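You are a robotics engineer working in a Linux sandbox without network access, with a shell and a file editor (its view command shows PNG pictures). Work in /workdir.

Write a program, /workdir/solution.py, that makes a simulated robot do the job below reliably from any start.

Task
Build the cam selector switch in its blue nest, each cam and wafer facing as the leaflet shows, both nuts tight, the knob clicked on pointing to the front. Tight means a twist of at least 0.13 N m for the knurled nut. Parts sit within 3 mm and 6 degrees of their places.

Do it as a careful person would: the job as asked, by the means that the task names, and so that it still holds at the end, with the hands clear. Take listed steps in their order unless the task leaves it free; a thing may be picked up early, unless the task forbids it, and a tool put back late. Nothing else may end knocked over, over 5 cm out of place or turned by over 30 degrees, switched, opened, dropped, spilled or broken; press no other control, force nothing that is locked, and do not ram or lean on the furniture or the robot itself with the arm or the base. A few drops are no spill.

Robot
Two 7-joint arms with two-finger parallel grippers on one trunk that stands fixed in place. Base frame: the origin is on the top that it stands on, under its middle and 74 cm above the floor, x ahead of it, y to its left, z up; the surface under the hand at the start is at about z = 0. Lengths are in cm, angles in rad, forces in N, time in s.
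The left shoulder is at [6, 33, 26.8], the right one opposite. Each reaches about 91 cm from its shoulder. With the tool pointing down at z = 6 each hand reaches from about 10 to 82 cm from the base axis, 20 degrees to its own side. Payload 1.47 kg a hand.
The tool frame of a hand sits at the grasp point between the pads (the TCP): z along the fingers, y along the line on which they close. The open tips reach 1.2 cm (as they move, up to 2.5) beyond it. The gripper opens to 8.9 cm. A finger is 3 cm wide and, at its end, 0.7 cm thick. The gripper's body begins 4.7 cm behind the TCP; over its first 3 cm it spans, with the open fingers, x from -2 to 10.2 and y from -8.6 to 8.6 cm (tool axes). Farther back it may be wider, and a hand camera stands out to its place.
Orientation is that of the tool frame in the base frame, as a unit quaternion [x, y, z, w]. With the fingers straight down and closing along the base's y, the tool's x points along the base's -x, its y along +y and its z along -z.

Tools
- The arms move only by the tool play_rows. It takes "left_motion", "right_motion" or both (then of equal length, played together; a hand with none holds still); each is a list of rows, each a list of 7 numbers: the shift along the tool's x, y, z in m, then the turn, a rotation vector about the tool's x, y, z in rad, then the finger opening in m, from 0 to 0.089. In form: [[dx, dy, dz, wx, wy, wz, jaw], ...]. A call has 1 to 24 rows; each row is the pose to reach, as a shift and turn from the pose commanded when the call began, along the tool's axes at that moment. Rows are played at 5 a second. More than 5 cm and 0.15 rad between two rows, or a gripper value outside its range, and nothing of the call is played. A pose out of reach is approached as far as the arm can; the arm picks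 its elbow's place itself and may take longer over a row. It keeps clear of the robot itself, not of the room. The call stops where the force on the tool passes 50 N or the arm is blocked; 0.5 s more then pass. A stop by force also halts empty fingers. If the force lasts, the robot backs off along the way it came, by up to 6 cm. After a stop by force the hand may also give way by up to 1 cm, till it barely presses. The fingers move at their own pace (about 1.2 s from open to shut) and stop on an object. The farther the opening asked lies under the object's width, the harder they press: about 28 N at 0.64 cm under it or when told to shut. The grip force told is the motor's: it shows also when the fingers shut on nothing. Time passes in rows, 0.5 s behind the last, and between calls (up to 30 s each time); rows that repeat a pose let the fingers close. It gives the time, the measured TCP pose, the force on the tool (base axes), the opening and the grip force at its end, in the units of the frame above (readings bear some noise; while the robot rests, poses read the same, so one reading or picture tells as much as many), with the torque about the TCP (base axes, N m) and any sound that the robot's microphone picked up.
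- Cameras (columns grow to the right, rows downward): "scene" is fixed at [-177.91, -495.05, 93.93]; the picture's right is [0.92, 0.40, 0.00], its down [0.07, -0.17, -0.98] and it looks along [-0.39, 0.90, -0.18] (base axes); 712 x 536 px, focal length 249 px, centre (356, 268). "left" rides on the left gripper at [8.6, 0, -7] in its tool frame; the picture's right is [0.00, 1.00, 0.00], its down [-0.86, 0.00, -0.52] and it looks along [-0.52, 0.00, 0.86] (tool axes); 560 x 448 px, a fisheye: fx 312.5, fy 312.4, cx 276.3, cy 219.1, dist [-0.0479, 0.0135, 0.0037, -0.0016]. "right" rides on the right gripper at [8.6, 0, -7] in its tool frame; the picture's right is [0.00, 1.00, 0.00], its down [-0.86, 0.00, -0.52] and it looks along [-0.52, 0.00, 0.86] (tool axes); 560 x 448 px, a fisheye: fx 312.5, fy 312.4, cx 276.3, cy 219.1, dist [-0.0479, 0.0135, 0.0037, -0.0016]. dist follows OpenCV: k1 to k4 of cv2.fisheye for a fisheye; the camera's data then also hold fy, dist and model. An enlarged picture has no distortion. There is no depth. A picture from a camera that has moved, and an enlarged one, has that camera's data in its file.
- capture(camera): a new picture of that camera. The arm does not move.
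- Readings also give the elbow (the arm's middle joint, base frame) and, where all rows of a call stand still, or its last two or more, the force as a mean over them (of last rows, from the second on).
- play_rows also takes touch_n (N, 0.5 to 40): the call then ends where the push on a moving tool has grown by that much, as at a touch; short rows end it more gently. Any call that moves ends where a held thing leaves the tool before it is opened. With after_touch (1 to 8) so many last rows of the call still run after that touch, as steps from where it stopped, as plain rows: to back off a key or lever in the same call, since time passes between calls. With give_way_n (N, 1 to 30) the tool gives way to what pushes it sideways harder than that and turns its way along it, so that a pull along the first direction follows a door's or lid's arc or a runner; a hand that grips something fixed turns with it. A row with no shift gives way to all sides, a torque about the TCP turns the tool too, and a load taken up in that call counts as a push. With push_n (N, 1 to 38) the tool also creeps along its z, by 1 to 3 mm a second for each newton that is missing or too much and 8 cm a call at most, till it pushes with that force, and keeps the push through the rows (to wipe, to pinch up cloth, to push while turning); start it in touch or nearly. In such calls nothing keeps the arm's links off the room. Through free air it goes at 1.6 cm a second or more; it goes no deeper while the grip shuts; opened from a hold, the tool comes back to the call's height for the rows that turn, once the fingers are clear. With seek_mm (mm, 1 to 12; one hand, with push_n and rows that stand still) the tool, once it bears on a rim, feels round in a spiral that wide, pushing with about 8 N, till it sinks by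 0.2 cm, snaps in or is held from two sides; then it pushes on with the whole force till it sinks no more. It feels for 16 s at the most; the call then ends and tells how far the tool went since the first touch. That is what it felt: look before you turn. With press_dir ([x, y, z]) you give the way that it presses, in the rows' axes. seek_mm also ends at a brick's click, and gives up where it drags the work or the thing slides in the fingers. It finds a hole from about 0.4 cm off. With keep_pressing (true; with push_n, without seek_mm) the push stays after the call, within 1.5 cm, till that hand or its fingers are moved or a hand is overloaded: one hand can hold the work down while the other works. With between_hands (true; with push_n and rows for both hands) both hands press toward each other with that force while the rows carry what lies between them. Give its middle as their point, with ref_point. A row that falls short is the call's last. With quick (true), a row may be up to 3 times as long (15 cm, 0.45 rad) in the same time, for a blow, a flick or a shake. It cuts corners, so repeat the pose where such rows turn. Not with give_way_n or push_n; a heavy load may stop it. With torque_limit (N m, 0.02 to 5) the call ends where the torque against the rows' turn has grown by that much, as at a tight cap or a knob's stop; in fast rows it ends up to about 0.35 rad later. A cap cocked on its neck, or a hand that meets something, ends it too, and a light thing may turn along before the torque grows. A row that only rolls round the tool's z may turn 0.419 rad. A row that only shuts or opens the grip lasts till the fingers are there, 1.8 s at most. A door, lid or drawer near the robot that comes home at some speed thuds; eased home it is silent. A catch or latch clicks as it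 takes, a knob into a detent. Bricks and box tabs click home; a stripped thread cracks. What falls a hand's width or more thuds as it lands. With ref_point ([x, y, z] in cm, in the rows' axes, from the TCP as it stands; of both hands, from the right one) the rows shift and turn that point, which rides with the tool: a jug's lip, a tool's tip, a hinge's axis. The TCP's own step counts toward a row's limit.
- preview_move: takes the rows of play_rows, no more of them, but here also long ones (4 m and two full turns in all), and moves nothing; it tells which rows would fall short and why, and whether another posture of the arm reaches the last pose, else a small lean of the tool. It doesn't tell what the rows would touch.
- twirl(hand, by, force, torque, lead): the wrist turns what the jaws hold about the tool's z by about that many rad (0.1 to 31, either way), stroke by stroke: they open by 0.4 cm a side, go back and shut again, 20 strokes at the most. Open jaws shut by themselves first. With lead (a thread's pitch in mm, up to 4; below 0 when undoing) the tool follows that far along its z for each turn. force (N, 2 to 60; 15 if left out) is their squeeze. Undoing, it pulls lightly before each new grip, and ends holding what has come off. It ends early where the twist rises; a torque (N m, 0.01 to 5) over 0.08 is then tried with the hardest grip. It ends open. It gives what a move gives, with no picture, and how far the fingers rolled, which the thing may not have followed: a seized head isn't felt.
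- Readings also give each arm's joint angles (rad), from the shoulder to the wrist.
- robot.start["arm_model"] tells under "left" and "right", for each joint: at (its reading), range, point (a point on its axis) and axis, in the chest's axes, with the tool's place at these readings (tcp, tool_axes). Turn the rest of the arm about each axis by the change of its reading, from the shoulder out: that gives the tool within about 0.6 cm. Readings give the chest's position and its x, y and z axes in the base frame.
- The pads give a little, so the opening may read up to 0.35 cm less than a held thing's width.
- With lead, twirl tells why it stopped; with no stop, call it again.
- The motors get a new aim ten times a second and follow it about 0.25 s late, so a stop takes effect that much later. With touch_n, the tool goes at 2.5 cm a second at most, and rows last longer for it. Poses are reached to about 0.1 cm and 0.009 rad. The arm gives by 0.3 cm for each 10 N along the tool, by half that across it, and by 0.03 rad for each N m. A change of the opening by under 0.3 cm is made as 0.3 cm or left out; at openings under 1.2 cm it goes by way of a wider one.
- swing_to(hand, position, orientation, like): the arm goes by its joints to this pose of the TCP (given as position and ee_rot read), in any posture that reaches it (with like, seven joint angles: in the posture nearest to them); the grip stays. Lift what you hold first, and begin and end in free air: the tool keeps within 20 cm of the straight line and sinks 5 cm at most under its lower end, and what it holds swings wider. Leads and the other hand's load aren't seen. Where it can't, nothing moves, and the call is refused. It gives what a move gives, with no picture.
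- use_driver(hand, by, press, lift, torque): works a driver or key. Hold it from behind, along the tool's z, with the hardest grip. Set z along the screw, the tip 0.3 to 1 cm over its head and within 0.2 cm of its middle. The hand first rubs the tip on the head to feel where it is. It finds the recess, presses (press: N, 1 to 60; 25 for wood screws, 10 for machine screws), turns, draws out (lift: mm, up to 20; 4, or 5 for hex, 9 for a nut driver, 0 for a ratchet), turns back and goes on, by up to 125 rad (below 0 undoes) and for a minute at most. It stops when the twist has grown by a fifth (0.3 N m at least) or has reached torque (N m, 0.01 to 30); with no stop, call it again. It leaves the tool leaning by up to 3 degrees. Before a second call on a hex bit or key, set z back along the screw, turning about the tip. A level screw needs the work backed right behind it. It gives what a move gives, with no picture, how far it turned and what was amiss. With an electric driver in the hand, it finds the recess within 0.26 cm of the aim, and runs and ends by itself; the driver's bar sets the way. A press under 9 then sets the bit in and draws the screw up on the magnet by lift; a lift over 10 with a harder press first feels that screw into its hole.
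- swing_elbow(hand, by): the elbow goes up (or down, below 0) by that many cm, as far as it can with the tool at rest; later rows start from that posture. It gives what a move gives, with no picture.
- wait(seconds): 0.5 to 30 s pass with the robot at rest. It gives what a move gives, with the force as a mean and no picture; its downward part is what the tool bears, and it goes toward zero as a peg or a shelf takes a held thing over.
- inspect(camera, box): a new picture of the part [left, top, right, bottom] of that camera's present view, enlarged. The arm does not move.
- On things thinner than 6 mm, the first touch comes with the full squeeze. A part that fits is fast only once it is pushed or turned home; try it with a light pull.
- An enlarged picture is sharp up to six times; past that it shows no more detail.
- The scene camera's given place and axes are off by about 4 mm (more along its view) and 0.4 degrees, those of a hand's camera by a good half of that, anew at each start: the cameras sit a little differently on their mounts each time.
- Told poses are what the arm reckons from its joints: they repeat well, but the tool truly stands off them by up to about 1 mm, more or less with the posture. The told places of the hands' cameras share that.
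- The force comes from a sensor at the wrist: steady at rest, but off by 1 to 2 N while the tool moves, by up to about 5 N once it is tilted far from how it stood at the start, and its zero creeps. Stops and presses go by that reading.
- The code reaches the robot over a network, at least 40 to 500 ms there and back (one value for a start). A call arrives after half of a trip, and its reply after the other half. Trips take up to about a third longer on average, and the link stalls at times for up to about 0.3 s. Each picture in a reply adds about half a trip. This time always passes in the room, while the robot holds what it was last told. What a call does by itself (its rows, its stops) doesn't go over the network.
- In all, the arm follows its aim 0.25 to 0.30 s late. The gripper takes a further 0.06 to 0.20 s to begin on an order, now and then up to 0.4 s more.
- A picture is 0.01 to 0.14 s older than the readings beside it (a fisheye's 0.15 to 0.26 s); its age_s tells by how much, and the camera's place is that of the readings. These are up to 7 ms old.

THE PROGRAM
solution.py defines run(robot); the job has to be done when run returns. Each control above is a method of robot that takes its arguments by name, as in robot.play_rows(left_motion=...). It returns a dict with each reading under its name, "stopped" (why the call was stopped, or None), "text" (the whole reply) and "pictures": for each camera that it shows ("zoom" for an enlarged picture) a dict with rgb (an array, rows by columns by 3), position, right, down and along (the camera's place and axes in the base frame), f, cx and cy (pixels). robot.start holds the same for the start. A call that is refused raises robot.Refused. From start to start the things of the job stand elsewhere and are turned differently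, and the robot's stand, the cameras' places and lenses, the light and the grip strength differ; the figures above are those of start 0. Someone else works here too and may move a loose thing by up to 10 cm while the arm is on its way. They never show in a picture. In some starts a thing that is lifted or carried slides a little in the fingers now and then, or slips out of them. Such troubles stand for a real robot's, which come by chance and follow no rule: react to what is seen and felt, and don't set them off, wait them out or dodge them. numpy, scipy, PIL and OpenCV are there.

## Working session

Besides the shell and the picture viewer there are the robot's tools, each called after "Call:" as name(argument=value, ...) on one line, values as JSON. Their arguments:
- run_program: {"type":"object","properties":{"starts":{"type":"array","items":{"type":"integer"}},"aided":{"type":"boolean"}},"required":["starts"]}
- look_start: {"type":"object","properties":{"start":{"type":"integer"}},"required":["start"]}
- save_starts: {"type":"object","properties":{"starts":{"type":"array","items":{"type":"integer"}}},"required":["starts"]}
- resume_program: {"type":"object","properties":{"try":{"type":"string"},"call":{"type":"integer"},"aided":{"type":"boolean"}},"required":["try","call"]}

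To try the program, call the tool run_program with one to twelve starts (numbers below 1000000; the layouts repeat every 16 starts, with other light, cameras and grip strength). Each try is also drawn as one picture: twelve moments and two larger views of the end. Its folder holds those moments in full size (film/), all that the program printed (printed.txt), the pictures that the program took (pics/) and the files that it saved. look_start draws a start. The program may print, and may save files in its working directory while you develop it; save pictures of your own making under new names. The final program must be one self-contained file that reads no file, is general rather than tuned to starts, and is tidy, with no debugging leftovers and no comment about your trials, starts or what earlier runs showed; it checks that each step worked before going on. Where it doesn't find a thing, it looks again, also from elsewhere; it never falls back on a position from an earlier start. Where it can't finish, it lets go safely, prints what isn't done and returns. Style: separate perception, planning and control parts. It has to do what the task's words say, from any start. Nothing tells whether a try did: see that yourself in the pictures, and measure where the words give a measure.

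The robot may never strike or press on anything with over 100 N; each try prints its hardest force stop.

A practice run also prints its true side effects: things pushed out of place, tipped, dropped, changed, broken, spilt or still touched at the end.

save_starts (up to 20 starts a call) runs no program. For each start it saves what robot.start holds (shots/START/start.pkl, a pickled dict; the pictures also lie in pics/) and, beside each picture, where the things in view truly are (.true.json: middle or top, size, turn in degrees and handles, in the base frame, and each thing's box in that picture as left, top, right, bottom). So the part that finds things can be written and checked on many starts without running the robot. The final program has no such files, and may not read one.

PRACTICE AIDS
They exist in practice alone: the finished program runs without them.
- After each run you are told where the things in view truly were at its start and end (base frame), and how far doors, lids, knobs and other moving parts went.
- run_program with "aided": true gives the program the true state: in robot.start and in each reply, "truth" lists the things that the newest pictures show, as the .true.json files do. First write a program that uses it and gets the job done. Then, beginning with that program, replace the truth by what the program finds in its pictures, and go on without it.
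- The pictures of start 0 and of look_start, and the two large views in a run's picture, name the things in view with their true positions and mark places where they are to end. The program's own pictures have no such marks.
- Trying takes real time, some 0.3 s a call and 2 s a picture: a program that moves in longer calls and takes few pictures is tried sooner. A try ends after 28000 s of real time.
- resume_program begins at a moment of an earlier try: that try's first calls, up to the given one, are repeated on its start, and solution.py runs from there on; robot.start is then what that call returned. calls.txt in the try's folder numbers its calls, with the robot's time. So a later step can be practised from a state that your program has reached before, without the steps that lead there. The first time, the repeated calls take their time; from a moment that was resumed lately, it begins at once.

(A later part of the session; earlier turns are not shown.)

```bash
cd /workdir; cat dev/src/20_fit.py dev/src/24_scene.py; grep -n "STEPS\|DESCENTS\|CATALOGUE" dev/src/*.py | head -30
```

```text
# ======================================================================================
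# Perception
# ======================================================================================


class Picture:
    """A hand camera's picture with its lens, its pose and the tool that carried it."""

    def __init__(self, data, tool, opening, correction):
        self.data, self.opening = data, opening
        self.rgb = data["rgb"].astype(np.float32)
        axes = Rotation.from_matrix(np.c_[data["right"], data["down"], data["along"]]).as_matrix()
        self.tool = frame(tool[:3, 3], axes @ CAMERA_MOUNT[:3, :3].T)
        self.told = self.tool @ CAMERA_MOUNT
        self.pose = self.told @ correction
        self.gripper = (gripper_shape(opening), self.tool)

    def pixels(self, local):
        """Where points given in the camera's frame show."""
        return lens_pixels(self.data, local)

    def project(self, points):
        return self.pixels(apply(inverse(self.pose), points))

    def holds(self, pixels, border=2):
        rows, columns = self.rgb.shape[:2]
        return ((pixels >= border) & (pixels <= np.array([columns, rows]) - 1 - border)).all(-1)

    def sample(self, pixels):
        pixels = np.asarray(pixels, np.float32)
        grid = pixels.reshape(-1, pixels.shape[-2], 2)
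        colours = cv2.remap(self.rgb, grid, None, cv2.INTER_LINEAR, borderMode=cv2.BORDER_REPLICATE)
        return colours.reshape(pixels.shape[:-1] + (3,))

    def shows(self, points, others=()):
        """Which points lie in the picture, hidden neither by the gripper nor by the other things."""
        local = apply(inverse(self.pose), points)
        shown = self.holds(self.pixels(local)) & (local[:, 2] > 1)
        for (shape, pose), margin in [(self.gripper, 0.08)] + [(other, 0.03) for other in others]:
            back = inverse(pose)
            shown[shown] = ~shape.hides(apply(back, points[shown]), apply(back, self.pose[:3, 3]), margin)
        return shown


def lens_pixels(lens, local):
    """Where points given in a camera's frame show; whole numbers are the pixels' middles."""
    across, depth = local[..., :2], local[..., 2:]
    if lens.get("model") == "fisheye":
        radius = np.maximum(np.linalg.norm(across, axis=-1, keepdims=True), 1e-9)
        angle = np.arctan2(radius, depth)
        flat = across / radius * angle * np.polyval([*lens["dist"][::-1], 1.0], angle ** 2)
    else:
        flat = across / np.maximum(depth, 1e-3)
    return flat * (lens["f"], lens.get("fy", lens["f"])) + (lens["cx"] - 0.5, lens["cy"] - 0.5)


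def edge_samples(picture, shape, pose, others):
    """The shape's edge samples that show in the picture, with their pixels and unit normals there."""
    shown = shape.seen_from(apply(inverse(pose), picture.pose[:3, 3]))
    shown = shown[picture.shows(apply(pose, shape.points[shown]), others)]
    points = shape.points[shown]
    pixels = picture.project(apply(pose, points))
    along = unit(picture.project(apply(pose, points + 0.02 * shape.tangents[shown])) - pixels)
    return points, pixels, along @ np.array([[0.0, 1.0], [-1.0, 0.0]])


def find_edges(picture, pixels, normals, reach):
    """For each sample, the offsets along its normal to the four clearest edges, and their weights."""
    steps = np.arange(-int(reach) - 6, int(reach) + 7)
    line = pixels[:, None] + steps[:, None] * normals[:, None]
    along = normals[:, None, ::-1] * (1, -1)
    profile = np.mean([picture.sample(line + k * along) for k in (-2, -1, 0, 1, 2)], axis=0)
    slope = np.linalg.norm(ndimage.gaussian_filter1d(profile, 1.2, axis=1, order=1), axis=2)
    slope /= (ndimage.uniform_filter1d(profile.mean(2), 9, axis=1) + 40) / 140
    peaks = slope * ((slope == ndimage.maximum_filter1d(slope, 3, axis=1)) & (np.abs(steps) <= reach))
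    best = np.clip(np.argsort(-peaks, axis=1)[:, :4], 1, len(steps) - 2)
    before, peak, after = (np.take_along_axis(slope, best + k, 1) for k in (-1, 0, 1))
    fraction = 0.5 * (after - before) / np.maximum(2 * peak - before - after, 1e-6)
    weights = np.clip((np.take_along_axis(peaks, best, 1) - 1.8) / 10, 0, 1) ** 0.7
    return steps[best] + np.clip(fraction, -0.5, 0.5), weights


class EdgeProblem:
    """How the shapes' edges move in the pictures with the parameters, and the edges that lie near them."""

    def __init__(self, views, place, values, spread, reach):
        self.free = np.flatnonzero(spread > 0)
        self.values, self.prior = values[self.free], np.diag(spread[self.free] ** -2.0)
        parts = [(np.zeros((0, len(self.free))), np.zeros((0, 4)), np.zeros((0, 4)), np.zeros(0))]
        for i, (picture, shape, others) in enumerate(views):
            picture.pose, pose = place(values, i)
            points, pixels, normals = edge_samples(picture, shape, pose, others)
            if len(points) < 8:
                continue
            nudged = [place(values + 1e-4 * np.eye(len(values))[k], i) for k in self.free]
            moved = np.array([picture.pixels(apply(inverse(camera) @ thing, points)) for camera, thing in nudged])
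            scale = picture.data["f"] / np.linalg.norm(apply(pose, points.mean(0)) - picture.pose[:3, 3])
            parts.append((((moved - pixels) * normals).sum(2).T / 1e-4,
                          *find_edges(picture, pixels, normals, max(5.0, reach * scale)), np.full(len(points), scale)))
        self.slopes, self.offsets, self.weights, self.scales = map(np.concatenate, zip(*parts))

    def pulls(self, steps, blur):
        """How strongly each edge draws its sample, after each of these steps of the parameters."""
        width = np.maximum(1.2, blur * self.scales)
        misfit = (self.offsets - (steps @ self.slopes.T)[..., None]) / width[:, None]
        return self.weights / (1 + misfit ** 2 / 4) ** 3, width

    def descend(self, steps, blurs):
        """Improves each step while the edges' pull narrows; returns the best one."""
        for blur in blurs:
            pulls, width = self.pulls(steps, blur)
            pulls /= (pulls.sum(2, keepdims=True) + 0.15) * (2 * width[:, None]) ** 2
            information = (pulls.sum(2)[:, None] * self.slopes.T) @ self.slopes + self.prior
            drive = (pulls * self.offsets).sum(2) @ self.slopes - self.prior @ self.values
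            steps = np.linalg.solve(information, drive[..., None])[..., 0]
        ends = self.values + steps
        merit = np.log(self.pulls(steps, blurs[-1])[0].max(2) + 0.15).sum(1) / 2 - ((ends @ self.prior) * ends).sum(1)
        return steps[merit.argmax()]

    def scatter(self, distance, count):
        """No step, and random ones that move the edges by about that many cm."""
        moves = self.slopes / self.scales[:, None]
        covariance = np.linalg.inv(moves.T @ moves * len(self.free) / len(moves) / distance ** 2 + self.prior)
        steps = np.random.default_rng(0).normal(size=(count, len(self.free))) @ np.linalg.cholesky(covariance).T
        return np.vstack([np.zeros(len(self.free)), steps, -steps])

    def share(self, step):
        near = np.abs(self.offsets - (self.slopes @ step)[:, None]) < np.maximum(2.0, 0.04 * self.scales)[:, None]
        return np.mean((near & (self.weights > 0)).any(1))


def fit_edges(views, place, spread, reach):
    """Fits parameters so that shapes lie on the edges in pictures.

    views lists (picture, shape, other things); place(parameters, i) gives the poses of view i's
    camera and shape; spread says how far each parameter is expected from 0, and reach how far (cm)
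    edges may lie from the first guess. Returns the parameters and the share of the edges that was found.
    """
    spread = np.asarray(spread, float)
    values = np.zeros(len(spread))
    near = min(reach, 0.4)
    for span, blur, starts in ((reach, reach / 4, 12), (near, 0.05, 20), (near, 0.035, 20), (0.08, 0.025, 0)):
        problem = EdgeProblem(views, place, values, spread, span)
        if len(problem.slopes) < 20:
            return values, 0.0
        blurs = np.geomspace(blur, max(0.015, blur / 5), 10)
        step = problem.descend(problem.scatter(span / 2.5, starts), blurs)
        values[problem.free] += step
    for i, view in enumerate(views):
        view[0].pose = place(values, i)[0]
    return values, problem.share(step)


@dataclass
class Fit:
    pose: np.ndarray
    share: float               # of the shape's edges, how many were found there


def fit_pose(pictures, shape, guess, spread, reach, others=(), pivot=(0, 0, 0)):
    """The pose near the guess at which the shape matches the pictures.

    spread holds three shifts along the base's axes and three turns about the shape's pivot.
    """
    centre = frame(apply(guess, pivot))

    def pose_of(six):
        return centre @ twist(six) @ inverse(centre) @ guess

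    values, share = fit_edges([(picture, shape, others) for picture in pictures],
                              lambda six, i: (pictures[i].pose, pose_of(six)), spread, reach)
    return Fit(pose_of(values), share)


def fit_group(picture, group, others, spread, reach, pivot):
    """Like fit_pose, for shapes and poses that move as one; the pose is that of the first."""
    def change(six):
        return frame(pivot) @ twist(six) @ frame(-pivot)

    views = [(picture, shape, others + group[:i] + group[i + 1:]) for i, (shape, _) in enumerate(group)]
    values, share = fit_edges(views, lambda six, i: (picture.pose, change(six) @ group[i][1]), spread, reach)
    return Fit(change(values) @ group[0][1], share)


def fit_camera(high, low, nest):
    """From views of the nest with the tool rolled, at two heights: the camera's correction, and the nest."""
    pictures = high + low

    def place(values, i):
        drift = level(*values[12:]) if i < len(high) else level()
        return pictures[i].told @ twist(values[:6]), drift @ nest @ twist(values[6:12])

    spread = [0.35] * 3 + [0.008] * 3 + [1.0, 1.0, 0, 0.008, 0.008, 0.1] + [0.1] * 3
    values, share = fit_edges([(picture, SHAPES["nest"], ()) for picture in pictures], place, spread, 0.8)
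    return twist(values[:6]), Fit(flattened(place(values, len(high))[1]), share)


def fit_lying(pictures, thing, others):
    """A close fit of a loose thing: flat on the bench or, if that matches less well, resting on something."""
    slack = 0.3 if thing.examined else 1.0
    if tilt_of(thing.pose) > 0.3 * slack or thing.pose[2, 3] > 2 * slack:
        spread = (0.3, 0.3, 0.02, 0.015, 0.015, 0.08)
        return fit_pose(pictures, thing.shape, thing.pose, spread, 0.5, others, thing.shape.middle)
    look = LOOKS[thing.kind]
    turn = 0.15 * bool(look.period or look.turns > 1)
    flat = level(*thing.pose[:2, 3], 0, yaw_of(thing.pose))
    fit = fit_pose(pictures, thing.shape, flat, (0.5, 0.5, 0.03, 0, 0, turn), 0.7, others)
    if fit.share < 0.9:
        propped = max((fit_pose(pictures, thing.shape, guess, (0.5, 0.5, 0.4, 0.1, 0.1, turn), 0.7, others)
                       for guess in (thing.pose, raised(flat, NEST_TOP))), key=lambda fit: fit.share)
        if propped.share > fit.share + 0.08:
            fit = propped
    turned = best_turn(pictures, thing.shape, fit.pose, look.turns, others)
    if abs(wrap(yaw_of(turned) - yaw_of(fit.pose))) > 0.1:
        fit = fit_pose(pictures, thing.shape, turned, (0.1, 0.1, 0.06, 0, 0, turn), 0.3, others)
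    return fit


def fit_held(picture, thing, hold, others):
    """A fit of the thing in the fingers; hold is the tool's pose in its frame as last known."""
    pivot = apply(hold, (0, 0, tip_reach(picture.opening) - 0.4))
    turn = 0.08 * (thing.kind != "nut")
    guess = picture.tool @ inverse(hold)
    fit = fit_pose([picture], thing.shape, guess, (0.15, 0.15, 0.1, 0.02, 0.02, turn), 0.4, others, pivot)
    if fit.share < 0.85:
        slid = fit_pose([picture], thing.shape, guess, (0.5, 0.5, 0.4, 0.15, 0.15, 2 * turn), 1.0, others, pivot)
        if slid.share > fit.share + 0.08:
            return slid
    return fit


class Scene:
    """What stands where: the fixed things, the loose parts, and the parts that are built in."""

    def __init__(self, shoulders):
        self.fixed = [Thing("pillar", "pillar", level(*place[:2])) for place in shoulders]
        self.fixed.append(Thing("pole", "pole", level()))
        self.loose, self.built = [], []

    @property
    def things(self):
        return self.fixed + self.loose + self.built

    def named(self, name):
        return [thing for thing in self.things if thing.name == name]

    def besides(self, *things):
        return [thing for thing in self.things if thing not in things]

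    def find_furniture(self, pictures):
        """Adds the leaflet and the nest, whose front is the long side that faces the robot."""
        if not self.named("leaflet"):
            self.fixed += filter(None, [find_leaflet(pictures)])
        if not self.named("nest"):
            for nest in Finder(pictures, BENCH, self.things).find("nest", 1):
                facing = np.cos(yaw_of(nest.pose) + np.pi / 2) > 0
                nest.pose = level(*nest.pose[:2, 3], 0, yaw_of(nest.pose) + np.pi * (not facing))
                self.fixed.append(nest)
        return bool(self.named("leaflet") and self.named("nest"))

    def _is_gone(self, thing, pictures):
        """Whether the pictures show the thing's place without it."""
        others = bodies(self.besides(thing), thing.pose, 25)
        corners = apply(thing.pose, thing.shape.corners)
        clear = [picture for picture in pictures if picture.shows(corners, others).mean() > 0.7
                 and apart(picture.pose, thing.pose) < 30]
        if not clear:
            return False
        fit = fit_lying(clearest(clear, thing.shape, thing.pose, others), thing, others)
        log('   still there', thing.name, show(thing.pose), '%.2f' % fit.share)  # DBG
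        if fit.share > 0.65 and apart(fit.pose, thing.pose) > 0.25:
            thing.pose = fit.pose
        return fit.share <= 0.65

    def find_parts(self, pictures, area=BENCH):
        """Drops the parts that have left their places, and finds missing ones that stand upright in the area."""
        self.loose = [thing for thing in self.loose if not self._is_gone(thing, pictures)]
        finder, found = Finder(pictures, area, self.things), []
        for name, (_, count, _) in CATALOGUE.items():
            if len(self.named(name)) < count:
                found += finder.find(name, count - len(self.named(name)))
        for thing in found:
            (self.fixed if thing.name == "stand" else self.loose).append(thing)
        return found

    def move_anchor(self, anchor, pose):
        """Takes a new measurement of the empty nest, or of the base for all that is built on it."""
        change = pose @ inverse(anchor.pose)
        for thing in self.built or [anchor]:
            thing.pose = change @ thing.pose


dev/src/22_detect.py:90:CATALOGUE = {"nest": ("nest", 1, ((-0.3, 0.6, 0.4), (0.25, 0.3, 0.4))),
dev/src/22_detect.py:118:               for name, (own_kind, _, (usual, scatter)) in CATALOGUE.items() if own_kind == kind}
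dev/src/22_detect.py:192:        kind = CATALOGUE[name][0]
dev/src/22_detect.py:220:            thing = Thing(name, CATALOGUE[name][0], pose)
dev/src/23_search.py:9:    kind, _, (usual, scatter) = CATALOGUE[name]
dev/src/24_scene.py:82:        for name, (_, count, _) in CATALOGUE.items():
dev/src/32_plan.py:10:STEPS = [Step("base", level(z=NEST_TOP))]
dev/src/32_plan.py:12:    STEPS += [Step(f"{colour} cam", level(z=DECK_TOP + layer * LAYER, yaw=lobe * np.pi)),
dev/src/32_plan.py:14:STEPS += [Step("plate", level(z=PLATE_SEAT), 2),
dev/src/32_plan.py:20:DESCENTS = {"base": (2.4, 2.4, 0), "cam": (SHAFT_TOP, SHAFT_TOP, 0), "wafer": (SHAFT_TOP, STUD_TOP, 0),
dev/src/50_job.py:75:        kind, centre = CATALOGUE[name][0], spot[:3, 3]
dev/src/50_job.py:91:            if len(self.scene.named(part.name)) < CATALOGUE[part.name][1]:
dev/src/50_job.py:107:        shape = SHAPES[CATALOGUE[name][0]]
dev/src/50_job.py:325:        left, last, rest = np.subtract(DESCENTS[arm.load.kind], (seat[2, 3], seat[2, 3], 0))
dev/src/50_job.py:347:        height = DESCENTS[arm.load.kind][0] - seat[2, 3] + 1.5
dev/src/50_job.py:547:        plan = self._plan(STEPS[len(self.scene.built)], attempt)
dev/src/50_job.py:553:        attempts = [0] * len(STEPS)
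dev/src/50_job.py:554:        while (number := len(self.scene.built)) < len(STEPS):
dev/src/50_job.py:556:                raise Lost(f"the {STEPS[number].name} could not be built in")
dev/src/50_job.py:569:            missing = [step.name for step in STEPS[len(self.scene.built):]]
```

```bash
cd /workdir; ls runs/060_start129/pics | grep png | tr '\n' ' '; cat dev/src/32_plan.py; cat dev/src/23_search.py
```

```text
000_left.png 000_right.png 000_scene.png 006_left.png 010_left.png 014_left.png 018_left.png 025_right.png 028_right.png 032_right.png 036_right.png 043_zoom.png 047_zoom.png 051_zoom.png 055_zoom.png 059_zoom.png 072_zoom.png 075_zoom.png 079_zoom.png 084_zoom.png 087_zoom.png 094_zoom.png 106_zoom.png 114_zoom.png 121_zoom.png 135_left.png 138_zoom.png 145_zoom.png 149_zoom.png 159_zoom.png 170_zoom.png 181_zoom.png 194_right.png 198_right.png 201_right.png 204_zoom.png 207_zoom.png 211_zoom.png 214_zoom.png 217_zoom.png 221_zoom.png 227_zoom.png 239_zoom.png 246_right.png 249_right.png 253_right.png 256_zoom.png 259_zoom.png 262_zoom.png 268_zoom.png 278_zoom.png 286_right.png 289_right.png 292_right.png 295_zoom.png 299_zoom.png 302_zoom.png 308_zoom.png 319_zoom.png 321_zoom.png 329_zoom.png 335_zoom.png 348_zoom.png 351_right.png 354_right.png 357_right.png 360_zoom.png 363_zoom.png 366_zoom.png 372_zoom.png 383_zoom.png 392_zoom.png 395_zoom.png 401_zoom.png 411_zoom.png 419_zoom.png 425_zoom.png 435_zoom.png 444_zoom.png 447_zoom.png 453_zoom.png 463_zoom.png 472_zoom.png 482_zoom.png 489_zoom.png 496_zoom.png 506_zoom.png 514_zoom.png 517_zoom.png 524_zoom.png 536_right.png 539_right.png 542_right.png 545_zoom.png 548_zoom.png 551_zoom.png 555_zoom.png 558_zoom.png 561_zoom.png 564_right.png 567_right.png 571_right.png 574_right.png 579_left.png 582_left.png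 585_left.png 588_left.png 593_zoom.png 596_zoom.png 600_zoom.png 604_zoom.png 609_zoom.png 619_zoom.png 626_right.png 630_right.png 633_right.png 636_zoom.png 639_zoom.png 642_zoom.png 647_zoom.png 657_zoom.png 665_zoom.png 671_zoom.png 681_zoom.png 689_zoom.png 692_zoom.png 698_zoom.png 709_zoom.png 717_zoom.png 723_zoom.png 733_zoom.png 785_zoom.png 791_zoom.png 801_zoom.png 809_zoom.png 819_zoom.png 870_zoom.png 876_zoom.png 886_zoom.png 893_zoom.png 911_zoom.png @dataclass
class Step:
    """One picture of the leaflet: a part and its seat, in the frame of the nest (the base) or of the base."""
    name: str
    seat: np.ndarray
    turns: int = 1             # in how many yaws round the circle it may go on


PLATE_SEAT = DECK_TOP + 4 * LAYER
STEPS = [Step("base", level(z=NEST_TOP))]
for layer, (colour, lobe) in enumerate([("red", -0.5), ("yellow", 1.0), ("blue", 0.5), ("green", 0.0)]):
    STEPS += [Step(f"{colour} cam", level(z=DECK_TOP + layer * LAYER, yaw=lobe * np.pi)),
              Step("wafer", level(z=DECK_TOP + layer * LAYER))]
STEPS += [Step("plate", level(z=PLATE_SEAT), 2),
          *[Step("nut", level(i * STUD_X, 0, PLATE_SEAT + PLATE_THICKNESS), 4) for i in SIDES],
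          Step("knob", level(z=PLATE_SEAT + 1.56))]

# By kind: the highest and the lowest point over the seat's frame at which a part may catch on its way down,
# and how far above its seat it comes to rest by itself.
DESCENTS = {"base": (2.4, 2.4, 0), "cam": (SHAFT_TOP, SHAFT_TOP, 0), "wafer": (SHAFT_TOP, STUD_TOP, 0),
            "plate": (SHAFT_TOP, STUD_TOP, 0), "nut": (STUD_TOP, STUD_TOP, 0.55), "knob": (SHAFT_TOP, SHAFT_TOP, 0.1)}

TRANSIT = 20.0                 # the TCP's height between places


@dataclass(eq=False)
class Grasp:
    hold: np.ndarray           # the tool's pose in the part's frame
    width: float
    opening: float             # that of the fingers as they come in
    lean: float
    cost: float
    landing: np.ndarray        # the part's pose as it is let go over a spot on the bench

    @property
    def release(self):
        return min(max(self.width + 0.5, 1.6), WIDEST)


# By kind, the grips: their yaws in degrees, the band of heights where the pads may bear, and a cost.
# At yaw 0 the fingers close along the part's y.
GRIPS = {"base": [((0,), SHAFT_TOP - 2.8, SHAFT_TOP - 0.3, 0), ((90,), STUD_TOP, SHAFT_TOP - 0.3, 3)],
         "cam": [((-30, -22.5, -7.5, 7.5, 22.5, 30), 0, CAM_HEIGHT, 0), ((90,), 0, CAM_HEIGHT, 4),
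                 ((45, 60, 75, 105, 120, 135), 0, CAM_HEIGHT, 14)],
         "wafer": [((0,), 0, LAYER, 0), ((90,), 0, LAYER, 5)],
         "plate": [((0,), 0, 0.83, 0), ((75, 90, 105), PLATE_THICKNESS + 0.05, 1.42, 3)],
         "nut": [(range(0, 180, 30), 0.15, NUT_HEIGHT, 0)],
         "knob": [((81, 99), 0.4, KNOB_HEIGHT, 0), ((45, 63, 117, 135), 0.4, KNOB_HEIGHT, 0.6)]}


def grasps_across(shape, axes, floor, top, cost):
    """Grasps that close along y of these axes on a part: upright or leaning, in the middle of the pads or off it."""
    points = apply(inverse(axes), shape.cloud)
    across = points[(np.abs(points[:, 0]) < 1.5) & (points[:, 2] > floor), 1]
    width, middle = np.ptp(across), (across.min() + across.max()) / 2
    grasps = []
    for lean, shift, tips in itertools.product(np.arange(-5, 7) / 10, (0, 0.45, -0.45, 0.9, -0.9), (0.2, 0.4, 0.6)):
        height = floor + tips + 1.5 * abs(np.sin(lean)) - shift * np.sin(lean)
        if top - height > 0.3 and width < WIDEST - 0.5:
            hold = (axes @ level(0, middle, height) @ DOWN @ frame(rotation=rot_y(-lean))
                    @ level(-shift, 0, -tip_reach(width)))
            risk = 6 * max(0, 0.8 - (top - height)) + 2 * tips + 15 * abs(lean) + 3 * abs(shift)
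            grasps.append(Grasp(hold, width, np.clip(width + 1.0, 2.0, WIDEST), lean, cost + risk, level()))
    return grasps


GRASPS = {kind: [grasp for yaws, *band in grips for yaw, half in itertools.product(yaws, (0, 180))
                 for grasp in grasps_across(SHAPES[kind], level(yaw=np.radians(yaw + half)), *band)]
          for kind, grips in GRIPS.items()}


def centred(hold, planned):
    """The tool's pose in a part's frame, once the closing fingers have drawn the part into their middle."""
    return hold @ level(y=hold[:3, 1] @ (planned[:3, 3] - hold[:3, 3]))


def backed(tool, distance):
    return tool @ level(z=-distance)


def above(tool):
    """The tool lifted straight to the height for travelling."""
    return raised(tool, max(0.0, TRANSIT - tool[2, 3]))


def at_transit(tool):
    """The tool drawn back along its own axis to the height for travelling."""
    return backed(tool, max(0.0, TRANSIT - tool[2, 3]) / max(-tool[2, 2], 0.5))


class Room:
    """The space that the gripper takes as it comes in along its axis and closes or opens."""

    def __init__(self, width, opening):
        fingers = np.c_[finger_boxes(width), finger_boxes(opening)].reshape(-1, 2, 3, 2)
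        others = np.reshape([PALM, CAMERA_BOX, WRIST_BOX], (-1, 3, 2))
        self.low = np.r_[fingers.min((1, 3)), others.min(2)]
        self.high = np.r_[fingers.max((1, 3)), others.max(2)]
        self.low[:, 2] = -22.0
        self.corners = np.array([corner for low, high in zip(self.low, self.high)
                                 for corner in itertools.product(*zip(low, high))])

    def _gaps(self, points):
        outside = np.maximum(self.low - points[:, None], points[:, None] - self.high)
        return (np.linalg.norm(np.maximum(outside, 0), axis=2) + np.minimum(outside.max(2), 0)).min(1)

    def _distance(self, tool, thing):
        return min(self._gaps(apply(inverse(tool) @ thing.pose, thing.shape.cloud)).min(),
                   thing.shape.distance(apply(inverse(thing.pose) @ tool, self.corners)).min())

    def nearest(self, tool, things):
        """The least distance to the bench and the things, and the thing at that distance."""
        rough = self._gaps(apply(inverse(tool), [apply(thing.pose, thing.shape.middle) for thing in things]))
        gaps = [(self._distance(tool, thing), thing) for thing, gap in zip(things, rough)
                if gap < thing.shape.extent + 1.5]
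        return min(gaps + [(apply(tool, self.corners)[:, 2].min() + 0.25, None)], key=lambda gap: gap[0])


def release_height(room, tool, things):
    """How far above its pose the tool has to stay to let go clear of the things, and the gap it then has."""
    for lift in np.arange(0, 1.01, 0.1):
        gap = room.nearest(raised(tool, lift), things)[0]
        if gap > 0.12:
            return lift, gap
    return None, 0.0


def is_toppled(part):
    return tilt_of(part.pose) > 0.6


LANDING_TURNS = Rotation.from_euler("xy", np.mgrid[-1.3:1.31:0.1, -1.5:1.51:0.1].reshape(2, -1).T).as_matrix()


def with_landing(shape, grasp):
    """The grasp with the landing that brings the part nearest to upright without a long drop, and the cost of that."""
    tools = DOWN[:3, :3] @ LANDING_TURNS
    back = inverse(grasp.hold)
    lowest = (tools[:, 2] @ apply(back, shape.corners).T).min(1)
    drops = np.maximum(lowest - (tools[:, 2] @ Room(grasp.width, grasp.release).corners.T).min(1) + 0.3, 0)
    tilts = np.arccos(np.clip(tools[:, 2] @ back[:3, 2], -1, 1))
    falls_back = np.pi / 2 + np.arctan2(shape.middle[2], shape.radius)
    costs = (25 * np.maximum(tilts, 0.5) + 80 * np.maximum(tilts - falls_back + 0.2, 0) + 14 * drops
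             + 4 * np.arccos(-tools[:, 2, 2]))
    best = costs.argmin()
    pose = frame((0, 0, drops[best] - lowest[best]), tools[best]) @ back
    return replace(grasp, cost=grasp.cost + costs[best], landing=level(*-apply(pose, shape.middle)[:2]) @ pose)


def righting_grasps(part):
    """Grasps that roll a toppled part toward upright: by its flanks or, if it lies on its side, by its two faces."""
    shape, up = part.shape, part.pose[2, :3]
    closings = [(rot_z(np.radians(yaw))[:, 1], cost) for yaws, _, _, cost in GRIPS[part.kind] for yaw in yaws]
    if abs(up[2]) < 0.6 and part.kind != "base":
        closings = [(UP, 0), (unit(np.cross(UP, up)), 8)]
    closings = [(side * closing, cost) for closing, cost in closings for side in SIDES if abs(closing @ up) < 0.6]
    grasps = []
    for closing, cost in closings:
        across = unit(np.cross(closing, up))
        axes = frame(0.65 * shape.high * UP, np.c_[across, closing, np.cross(across, closing)])
        x, y, z = apply(inverse(axes), shape.cloud).T
        y, z = y[np.abs(x) < 1.5], z[np.abs(x) < 1.5]
        top = min(z[y > y.max() - 0.1].max(), z[y < y.min() + 0.1].max())
        for floor in {round(max(top - depth, z.min()), 1) for depth in (2.0, 1.5, 1.0)}:
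            grasps += [with_landing(shape, grasp) for grasp in grasps_across(shape, axes, floor, top, cost)
                       if Room(grasp.opening, grasp.opening).nearest(part.pose @ grasp.hold, [part])[0] > 0.1]
    least = min((grasp.cost for grasp in grasps), default=0)
    return [replace(grasp, cost=grasp.cost - least) for grasp in grasps]


def grasps_of(part):
    return righting_grasps(part) if is_toppled(part) else GRASPS[part.kind]


@dataclass
class Transfer:
    arm: object
    part: Thing
    grasp: Grasp
    target: np.ndarray
    cost: float


class Planner:
    """Chooses the arm, the grasp and the way for each move of a part."""

    def __init__(self, scene, arms):
        self.scene, self.arms = scene, arms
        self.failed = []       # (arm, tool pose) where an arm did not get on

    def site_cost(self, arm, tools, near, spins=False):
        """The cost of working at the last of the tool poses, and the posture for the first."""
        cost = 0.0
        for other, tool in self.failed:
            if other is arm and apart(tool, tools[-1]) < 3:
                cost += 1.5 + 12 * (np.abs(tool - tools[-1])[:3, :3].max() < 0.08)
        for strain, posture in arm.kinematics.site_postures(tools, near):
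            rolled = np.c_[np.tile(posture[:6], (13, 1)), np.linspace(-3, 3, 13)]
            wrist, sink = arm.kinematics.forward(posture)[1], tools[-1][:3, 3] - tools[0][:3, 3]
            berth = min(leaflet_gap(self.scene.fixed, wrist), leaflet_gap(self.scene.fixed, wrist + sink) + 2)
            if berth > WRIST_BERTH and (not spins or arm.kinematics.clearance(rolled).min() > 1):
                return cost + strain, posture
        return np.inf, None

    def _grasps(self, part, steepest):
        """The part's grasps, the cheapest first; the fingers may open less in a tight place, and more at a pillar."""
        found = []
        for grasp in grasps_of(part):
            for opening in (grasp.release, grasp.opening, 6.0, 7.5, WIDEST):
                if opening >= grasp.release and abs(grasp.lean) <= steepest:
                    room = self.arms[0].kinematics.foot_room(part.pose @ grasp.hold, opening)
                    wider = opening - grasp.opening
                    cost = grasp.cost + max(0.3 * wider, -12 * wider) + 30 * max(0, 0.5 - room)
                    found += [replace(grasp, opening=opening, cost=cost)] * int(room > 0)
                    if room > 0.5 and wider >= 0:
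                        break
        return sorted(found, key=lambda grasp: grasp.cost)

    def transfer(self, part, targets, dearest=70.0, steepest=1.0, spins=False, ignored=()):
        """The best way to bring the part to one of the target poses, or None; spins asks for room to roll there."""
        others, best = self.scene.besides(part, *ignored), Transfer(None, part, None, None, dearest)
        for grasp in self._grasps(part, steepest):
            if grasp.cost > best.cost - 2:
                break
            pick = part.pose @ grasp.hold
            starts = [(arm, *self.site_cost(arm, [at_transit(pick), pick], arm.joints)) for arm in self.arms]
            starts = [(arm, grasp.cost + cost + 0.7 * arm.parked, posture) for arm, cost, posture in starts]
            if min(cost for _, cost, _ in starts) > best.cost - 1:
                continue
            gap = Room(grasp.width, grasp.opening).nearest(pick, others)[0]
            for target in targets @ grasp.landing if gap > 0.08 else ():
                place = target @ grasp.hold
                lift, last_gap = release_height(Room(grasp.width, grasp.release), place, others)
                for arm, cost, posture in starts if lift is not None else ():
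                    cost += 12 * (max(0, 0.4 - gap) + max(0, 0.4 - last_gap)) + 5 * lift
                    if cost < best.cost:
                        cost += self.site_cost(arm, [above(place), place], posture, spins)[0]
                    if cost < best.cost:
                        best = Transfer(arm, part, grasp, target, cost)
        return best if best.arm else None

    def free_places(self, part, near):
        """Poses for the part on open spots of the bench that both suit the arms and are near a pose."""
        points = at_height(np.mgrid[18:42:1.5, -48:48.1:1.5].reshape(2, -1).T, 0.1)
        berths = {"pillar": 15.5 - part.shape.radius, "pole": 4, "leaflet": 3, "base": 3}
        room = np.min([thing.shape.distance(apply(inverse(flattened(thing.pose)), points) * (1, 1, 0) + (0, 0, 0.1))
                       - berths.get(thing.kind, 0) for thing in self.scene.besides(part)], axis=0) - part.shape.radius
        cost = 10 * np.maximum(4 - room, 0) + np.linalg.norm(points[:, :2] - near[:2, 3], axis=1)
        places = []
        for _ in range(2):
            spot = points[cost.argmin()]
            places += [level(*spot[:2], 0, yaw_of(near) + k * np.pi / 4) for k in (0, 1, -1, 2, -2, 3, -3, 4)]
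            cost += 100 * (np.linalg.norm(points - spot, axis=1) < 10)
        return places

    def set_down_places(self, arm):
        """The poses in which the arm can set its load on the bench; the best come first."""
        rated = []
        for place in self.free_places(arm.load, arm.load_pose) @ arm.grasp.landing:
            tool = place @ arm.hold
            if Room(arm.grasp.width, arm.grasp.release).nearest(tool, self.scene.things)[0] > 0.1:
                rated.append((self.site_cost(arm, [above(tool), tool], arm.joints)[0], place))
        return [place for cost, place in sorted(rated, key=lambda pair: pair[0]) if cost < np.inf]

    def lying_on(self, part, target):
        """The loose things that take the room which the part needs at its target, or on its way down to it."""
        def gap(thing):
            points = apply(inverse(target) @ thing.pose, thing.shape.cloud)
            return min(part.shape.distance(np.minimum(points, (np.inf, np.inf, z))).min() for z in (0.1, np.inf))

        return [thing for thing in self.scene.loose if thing is not part and gap(thing) < 0.3]

    def relocation(self, part):
        """The transfer of the part to an open spot, or first that of a neighbour which keeps the fingers from it."""
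        places = self.free_places(part, part.pose)
        plan = self.transfer(part, places)
        unhindered = self.transfer(part, places, plan.cost - 8 if plan else 70.0, ignored=self.scene.loose)
        if unhindered:
            grasp = unhindered.grasp
            _, nearest = Room(grasp.width, grasp.opening).nearest(part.pose @ grasp.hold, self.scene.besides(part))
            if nearest in self.scene.loose:
                return self.transfer(nearest, self.free_places(nearest, nearest.pose)) or plan
        return plan

    def _slides(self, part):
        """Level shifts that keep the part on what it lies on and make room for the fingers; the best come first."""
        others, points = self.scene.besides(part), apply(part.pose, part.shape.cloud)
        waist = at_height(points[:, :2], points[:, 2].mean())
        foot = at_height([waist[:, :2].mean(0)], points[:, 2].min() - 0.1)
        grasps = sorted(grasps_of(part), key=lambda grasp: grasp.cost)[:80]

        def gap(places):
            return min(thing.shape.distance(apply(inverse(thing.pose), places)).min() for thing in others)

        rated = []
        for shift in at_height(np.vstack([circle(length, sides=12) for length in (1, 2, 4)]), 0):
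            borne = foot[0, 2] < 0.1 or gap(foot + shift) < 0.1
            if borne and min(gap(waist + shift * k / 4) for k in (1, 2, 3, 4)) > min(0, gap(waist)) - 0.1:
                room = max(Room(grasp.width, grasp.release).nearest(frame(shift) @ part.pose @ grasp.hold, others)[0]
                           for grasp in grasps)
                rated += [(min(room, 0.4) + 0.05 * gap(waist + shift), shift)] * int(room > 0.1)
        return [shift for _, shift in sorted(rated, key=lambda pair: -pair[0])]

    def drag(self, part):
        """An arm and the tool poses between which its shut tips draw the part along by its top; or None."""
        others, points = self.scene.besides(part), apply(part.pose, part.shape.cloud)
        top = points[points[:, 2] > points[:, 2].max() - 0.1].mean(0)
        for shift, edge, yaw in itertools.product(self._slides(part)[:6], (0, 1, -1), np.arange(12) * np.pi / 6):
            tools = [level(*(top + shift * k / 4), yaw) @ DOWN @ level(edge, 0, -tip_reach(0)) for k in range(5)]
            if all(Room(0, 0).nearest(tool, others)[0] > 0.1 for tool in tools):
                for arm in self.arms:
                    cost = self.site_cost(arm, [at_transit(tools[0]), tools[0], tools[-1]], arm.joints)[0]
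                    if cost < 12 and arm.kinematics.foot_room(tools[0], 0) > 0:
                        return arm, tools[0], tools[-1]
        return None


def odd_spots(pictures, area, things, name):
    """Patches of the named part's colour on the bench, besides the known things, as pairs of a score and a pose."""
    chart = Map(pictures, 0, area, bodies(things), scale=4.0)
    tint, seen = tints(chart.colours), chart.seen[..., None].astype(float)

    def blurred(values, width):
        return ndimage.gaussian_filter(values * seen, (width * chart.scale, width * chart.scale, 0))

    kind, _, (usual, scatter) = CATALOGUE[name]
    contrast, radius = tint - blurred(tint, 4) / (blurred(1, 4) + 1e-9), SHAPES[kind].radius
    unusual = np.clip(((contrast / (0.04, 0.05, 0.15)) ** 2).sum(2, keepdims=True) / 12 - 0.4, 0, 1)
    alike = np.exp(-(((contrast - usual) / scatter) ** 2).sum(2, keepdims=True) / 12)
    score = blurred(unusual * alike, 0.35 * radius)[..., 0]
    spots = []
    for cell in np.argwhere((score == ndimage.maximum_filter(score, int(4 * radius * chart.scale))) & (score > 0.05)):
        ring = circle((radius + 3) * chart.scale, *cell, sides=60)
        patch = score[tuple(cell)] - ndimage.map_coordinates(score, ring.T, order=1, mode="nearest").max()
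        if patch > 0.4 * score[tuple(cell)]:
            spots.append((patch, level(*(chart.origin + cell / chart.scale))))
    return spots


class Silhouette:
    """The edges of a picture round a point, without those of the known things, blurred for a coarse match."""

    def __init__(self, picture, centre, reach, cell, others):
        self.picture, self.centre = picture, centre
        self.scale = np.linalg.norm(centre - picture.pose[:3, 3]) / picture.data["f"] / cell
        self.size = cv2.getOptimalDFTSize(int(2.2 * reach / cell))
        self.corner = picture.project(centre) - self.size / 2 / self.scale
        fine = 3 * self.scale
        smooth = cv2.GaussianBlur(picture.rgb, (0, 0), max(0.1, 0.4 / fine))
        cut = np.c_[fine * np.eye(2), 1 - fine * self.corner]
        edges = edge_directions(cv2.warpAffine(smooth, cut, (3 * self.size,) * 2, borderMode=cv2.BORDER_REPLICATE))
        known = np.zeros(edges.shape, np.uint8)
        for i, (shape, pose) in enumerate(others):
            for pixel in edge_samples(picture, shape, pose, others[:i] + others[i + 1:])[1]:
                cv2.circle(known, tuple(np.rint((pixel - self.corner) * fine + 1).astype(int)), int(0.45 / cell), 1, -1)
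        edges = ndimage.gaussian_filter(edges * (1 - known), 3.0)[1::3, 1::3]
        self.spectrum = fft.fft2(edges.astype(np.complex64))

    def cells(self, points):
        return ((self.picture.project(points) - self.corner) * self.scale)[..., ::-1]

    def scores(self, points, tangents):
        """For an outline given round the centre: its score at each cell to which the centre may be shifted."""
        cells = self.cells(self.centre + points)
        along = unit(self.cells(self.centre + points + 0.02 * tangents) - cells)
        return outline_scores(self.spectrum, cells - self.cells(self.centre), along @ (1, 1j), 1 / len(points))


def rough_poses(pictures, kind, centre, reach, others):
    """For turns of a part all round, the place within reach of a point where it matches best; the best come first."""
    shape = SHAPES[kind]
    cell = 0.06 + 0.05 * shape.extent
    views = [Silhouette(picture, centre, np.linalg.norm(reach) + shape.extent, cell, others) for picture in pictures]
    places = centre + np.mgrid[tuple(slice(-one, one + 0.01, cell) for one in reach)].reshape(3, -1).T
    places = places[places[:, 2] > 0]
    lookups = [tuple(np.clip(np.rint(view.cells(places)).astype(int), 0, view.size - 1).T) for view in views]
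    directions = scattered_directions(170)
    outlines = [shape.seen_from(shape.middle + 25 * direction, kind in ("nut", "knob")) for direction in directions]
    rated = []
    for up in directions:
        tipped = Rotation.align_vectors([UP], [up])[0].as_matrix()
        clear = places[:, 2] > -((shape.corners - shape.middle) @ up).min() - 1.5 * cell
        for turn in rot_z(np.arange(24) * np.pi / 12) @ tipped if clear.any() else ():
            total = 0.0
            for view, lookup in zip(views, lookups):
                shown = outlines[(directions @ ((view.picture.pose[:3, 3] - centre) @ turn)).argmax()]
                points, tangents = shape.points[shown] - shape.middle, shape.tangents[shown]
                total += view.scores(points @ turn.T, tangents @ turn.T)[lookup]
            best = (total * clear).argmax()
            rated.append((total[best], frame(places[best], turn) @ frame(-shape.middle)))
    return [pose for _, pose in sorted(rated, key=lambda pair: -pair[0])]


def sunk(shape, pose, others):
    """How deep the shape would stand in the bench or in other things."""
    points = apply(pose, shape.cloud)
    return -min([points[:, 2].min()] + [other.distance(apply(inverse(place), points)).min() for other, place in others])


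def turned_over(shape, pose, axis):
    """The pose after half a turn about that axis of the shape, at half its height."""
    middle = frame(shape.middle * UP)
    return pose @ middle @ twist(np.pi * np.eye(6)[3 + axis]) @ inverse(middle)


def search_pose(pictures, kind, centre, reach, others):
    """The pose of a part that may lie any way up within reach of a point, or None."""
    shape = SHAPES[kind]

    def fitted(guess, shift, turn):
        return fit_pose(pictures, shape, guess, [shift] * 3 + [turn] * 3, 2 * shift, others, shape.middle)

    def support(pose):
        return edge_support(pictures, shape, pose, others) if sunk(shape, pose, others) < 0.25 else -np.inf

    rough, guesses = 0.12 + 0.07 * shape.extent, []
    for pose in rough_poses(pictures, kind, centre, reach, others)[:300]:
        outline = apply(pose, shape.cloud[::10])
        known = any(shape.distance(apply(inverse(guess), outline)).max() < rough for guess in guesses)
        if len(guesses) < 10 and not known and sunk(shape, pose, others) < 1.5 * rough:
            guesses.append(pose)
    if not guesses:
        return None
    best = max((fitted(guess, rough, 0.15) for guess in guesses), key=lambda fit: support(fit.pose))
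    twins = [fitted(turned_over(shape, best.pose, axis), 0.2, 0.05) for axis in range(3)]
    log('  twins', [(float(round(fit.share, 2)), float(round(support(fit.pose), 0))) for fit in [best, *twins]])  # DBG
    best = max([best, *twins], key=lambda fit: support(fit.pose))
    for p in pictures: snap('examine', p, [(shape, best.pose)], others)  # DBG
    if best.share < 0.72 or support(best.pose) < 90:
        return None
    if kind == "cam":          # only its dot tells its faces apart
        log('  dot', support(best.pose) - support(turned_over(shape, best.pose, 0)))  # DBG
        return max(best.pose, turned_over(shape, best.pose, 0), key=support)
    if kind == "wafer":        # its faces are alike
        return min(best.pose, turned_over(shape, best.pose, 1), key=tilt_of)
    return best_turn(pictures, shape, best.pose, LOOKS[kind].turns, others)


def tint_of(pictures, thing, others):
    """The tint of a thing, from points a little inside its outline."""
    points = apply(thing.pose, thing.shape.middle + 0.7 * (thing.shape.cloud - thing.shape.middle))
    colours = [picture.sample(picture.project(points))[picture.shows(points, others)] for picture in pictures]
    return np.median(tints(np.vstack(colours)), axis=0)
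```

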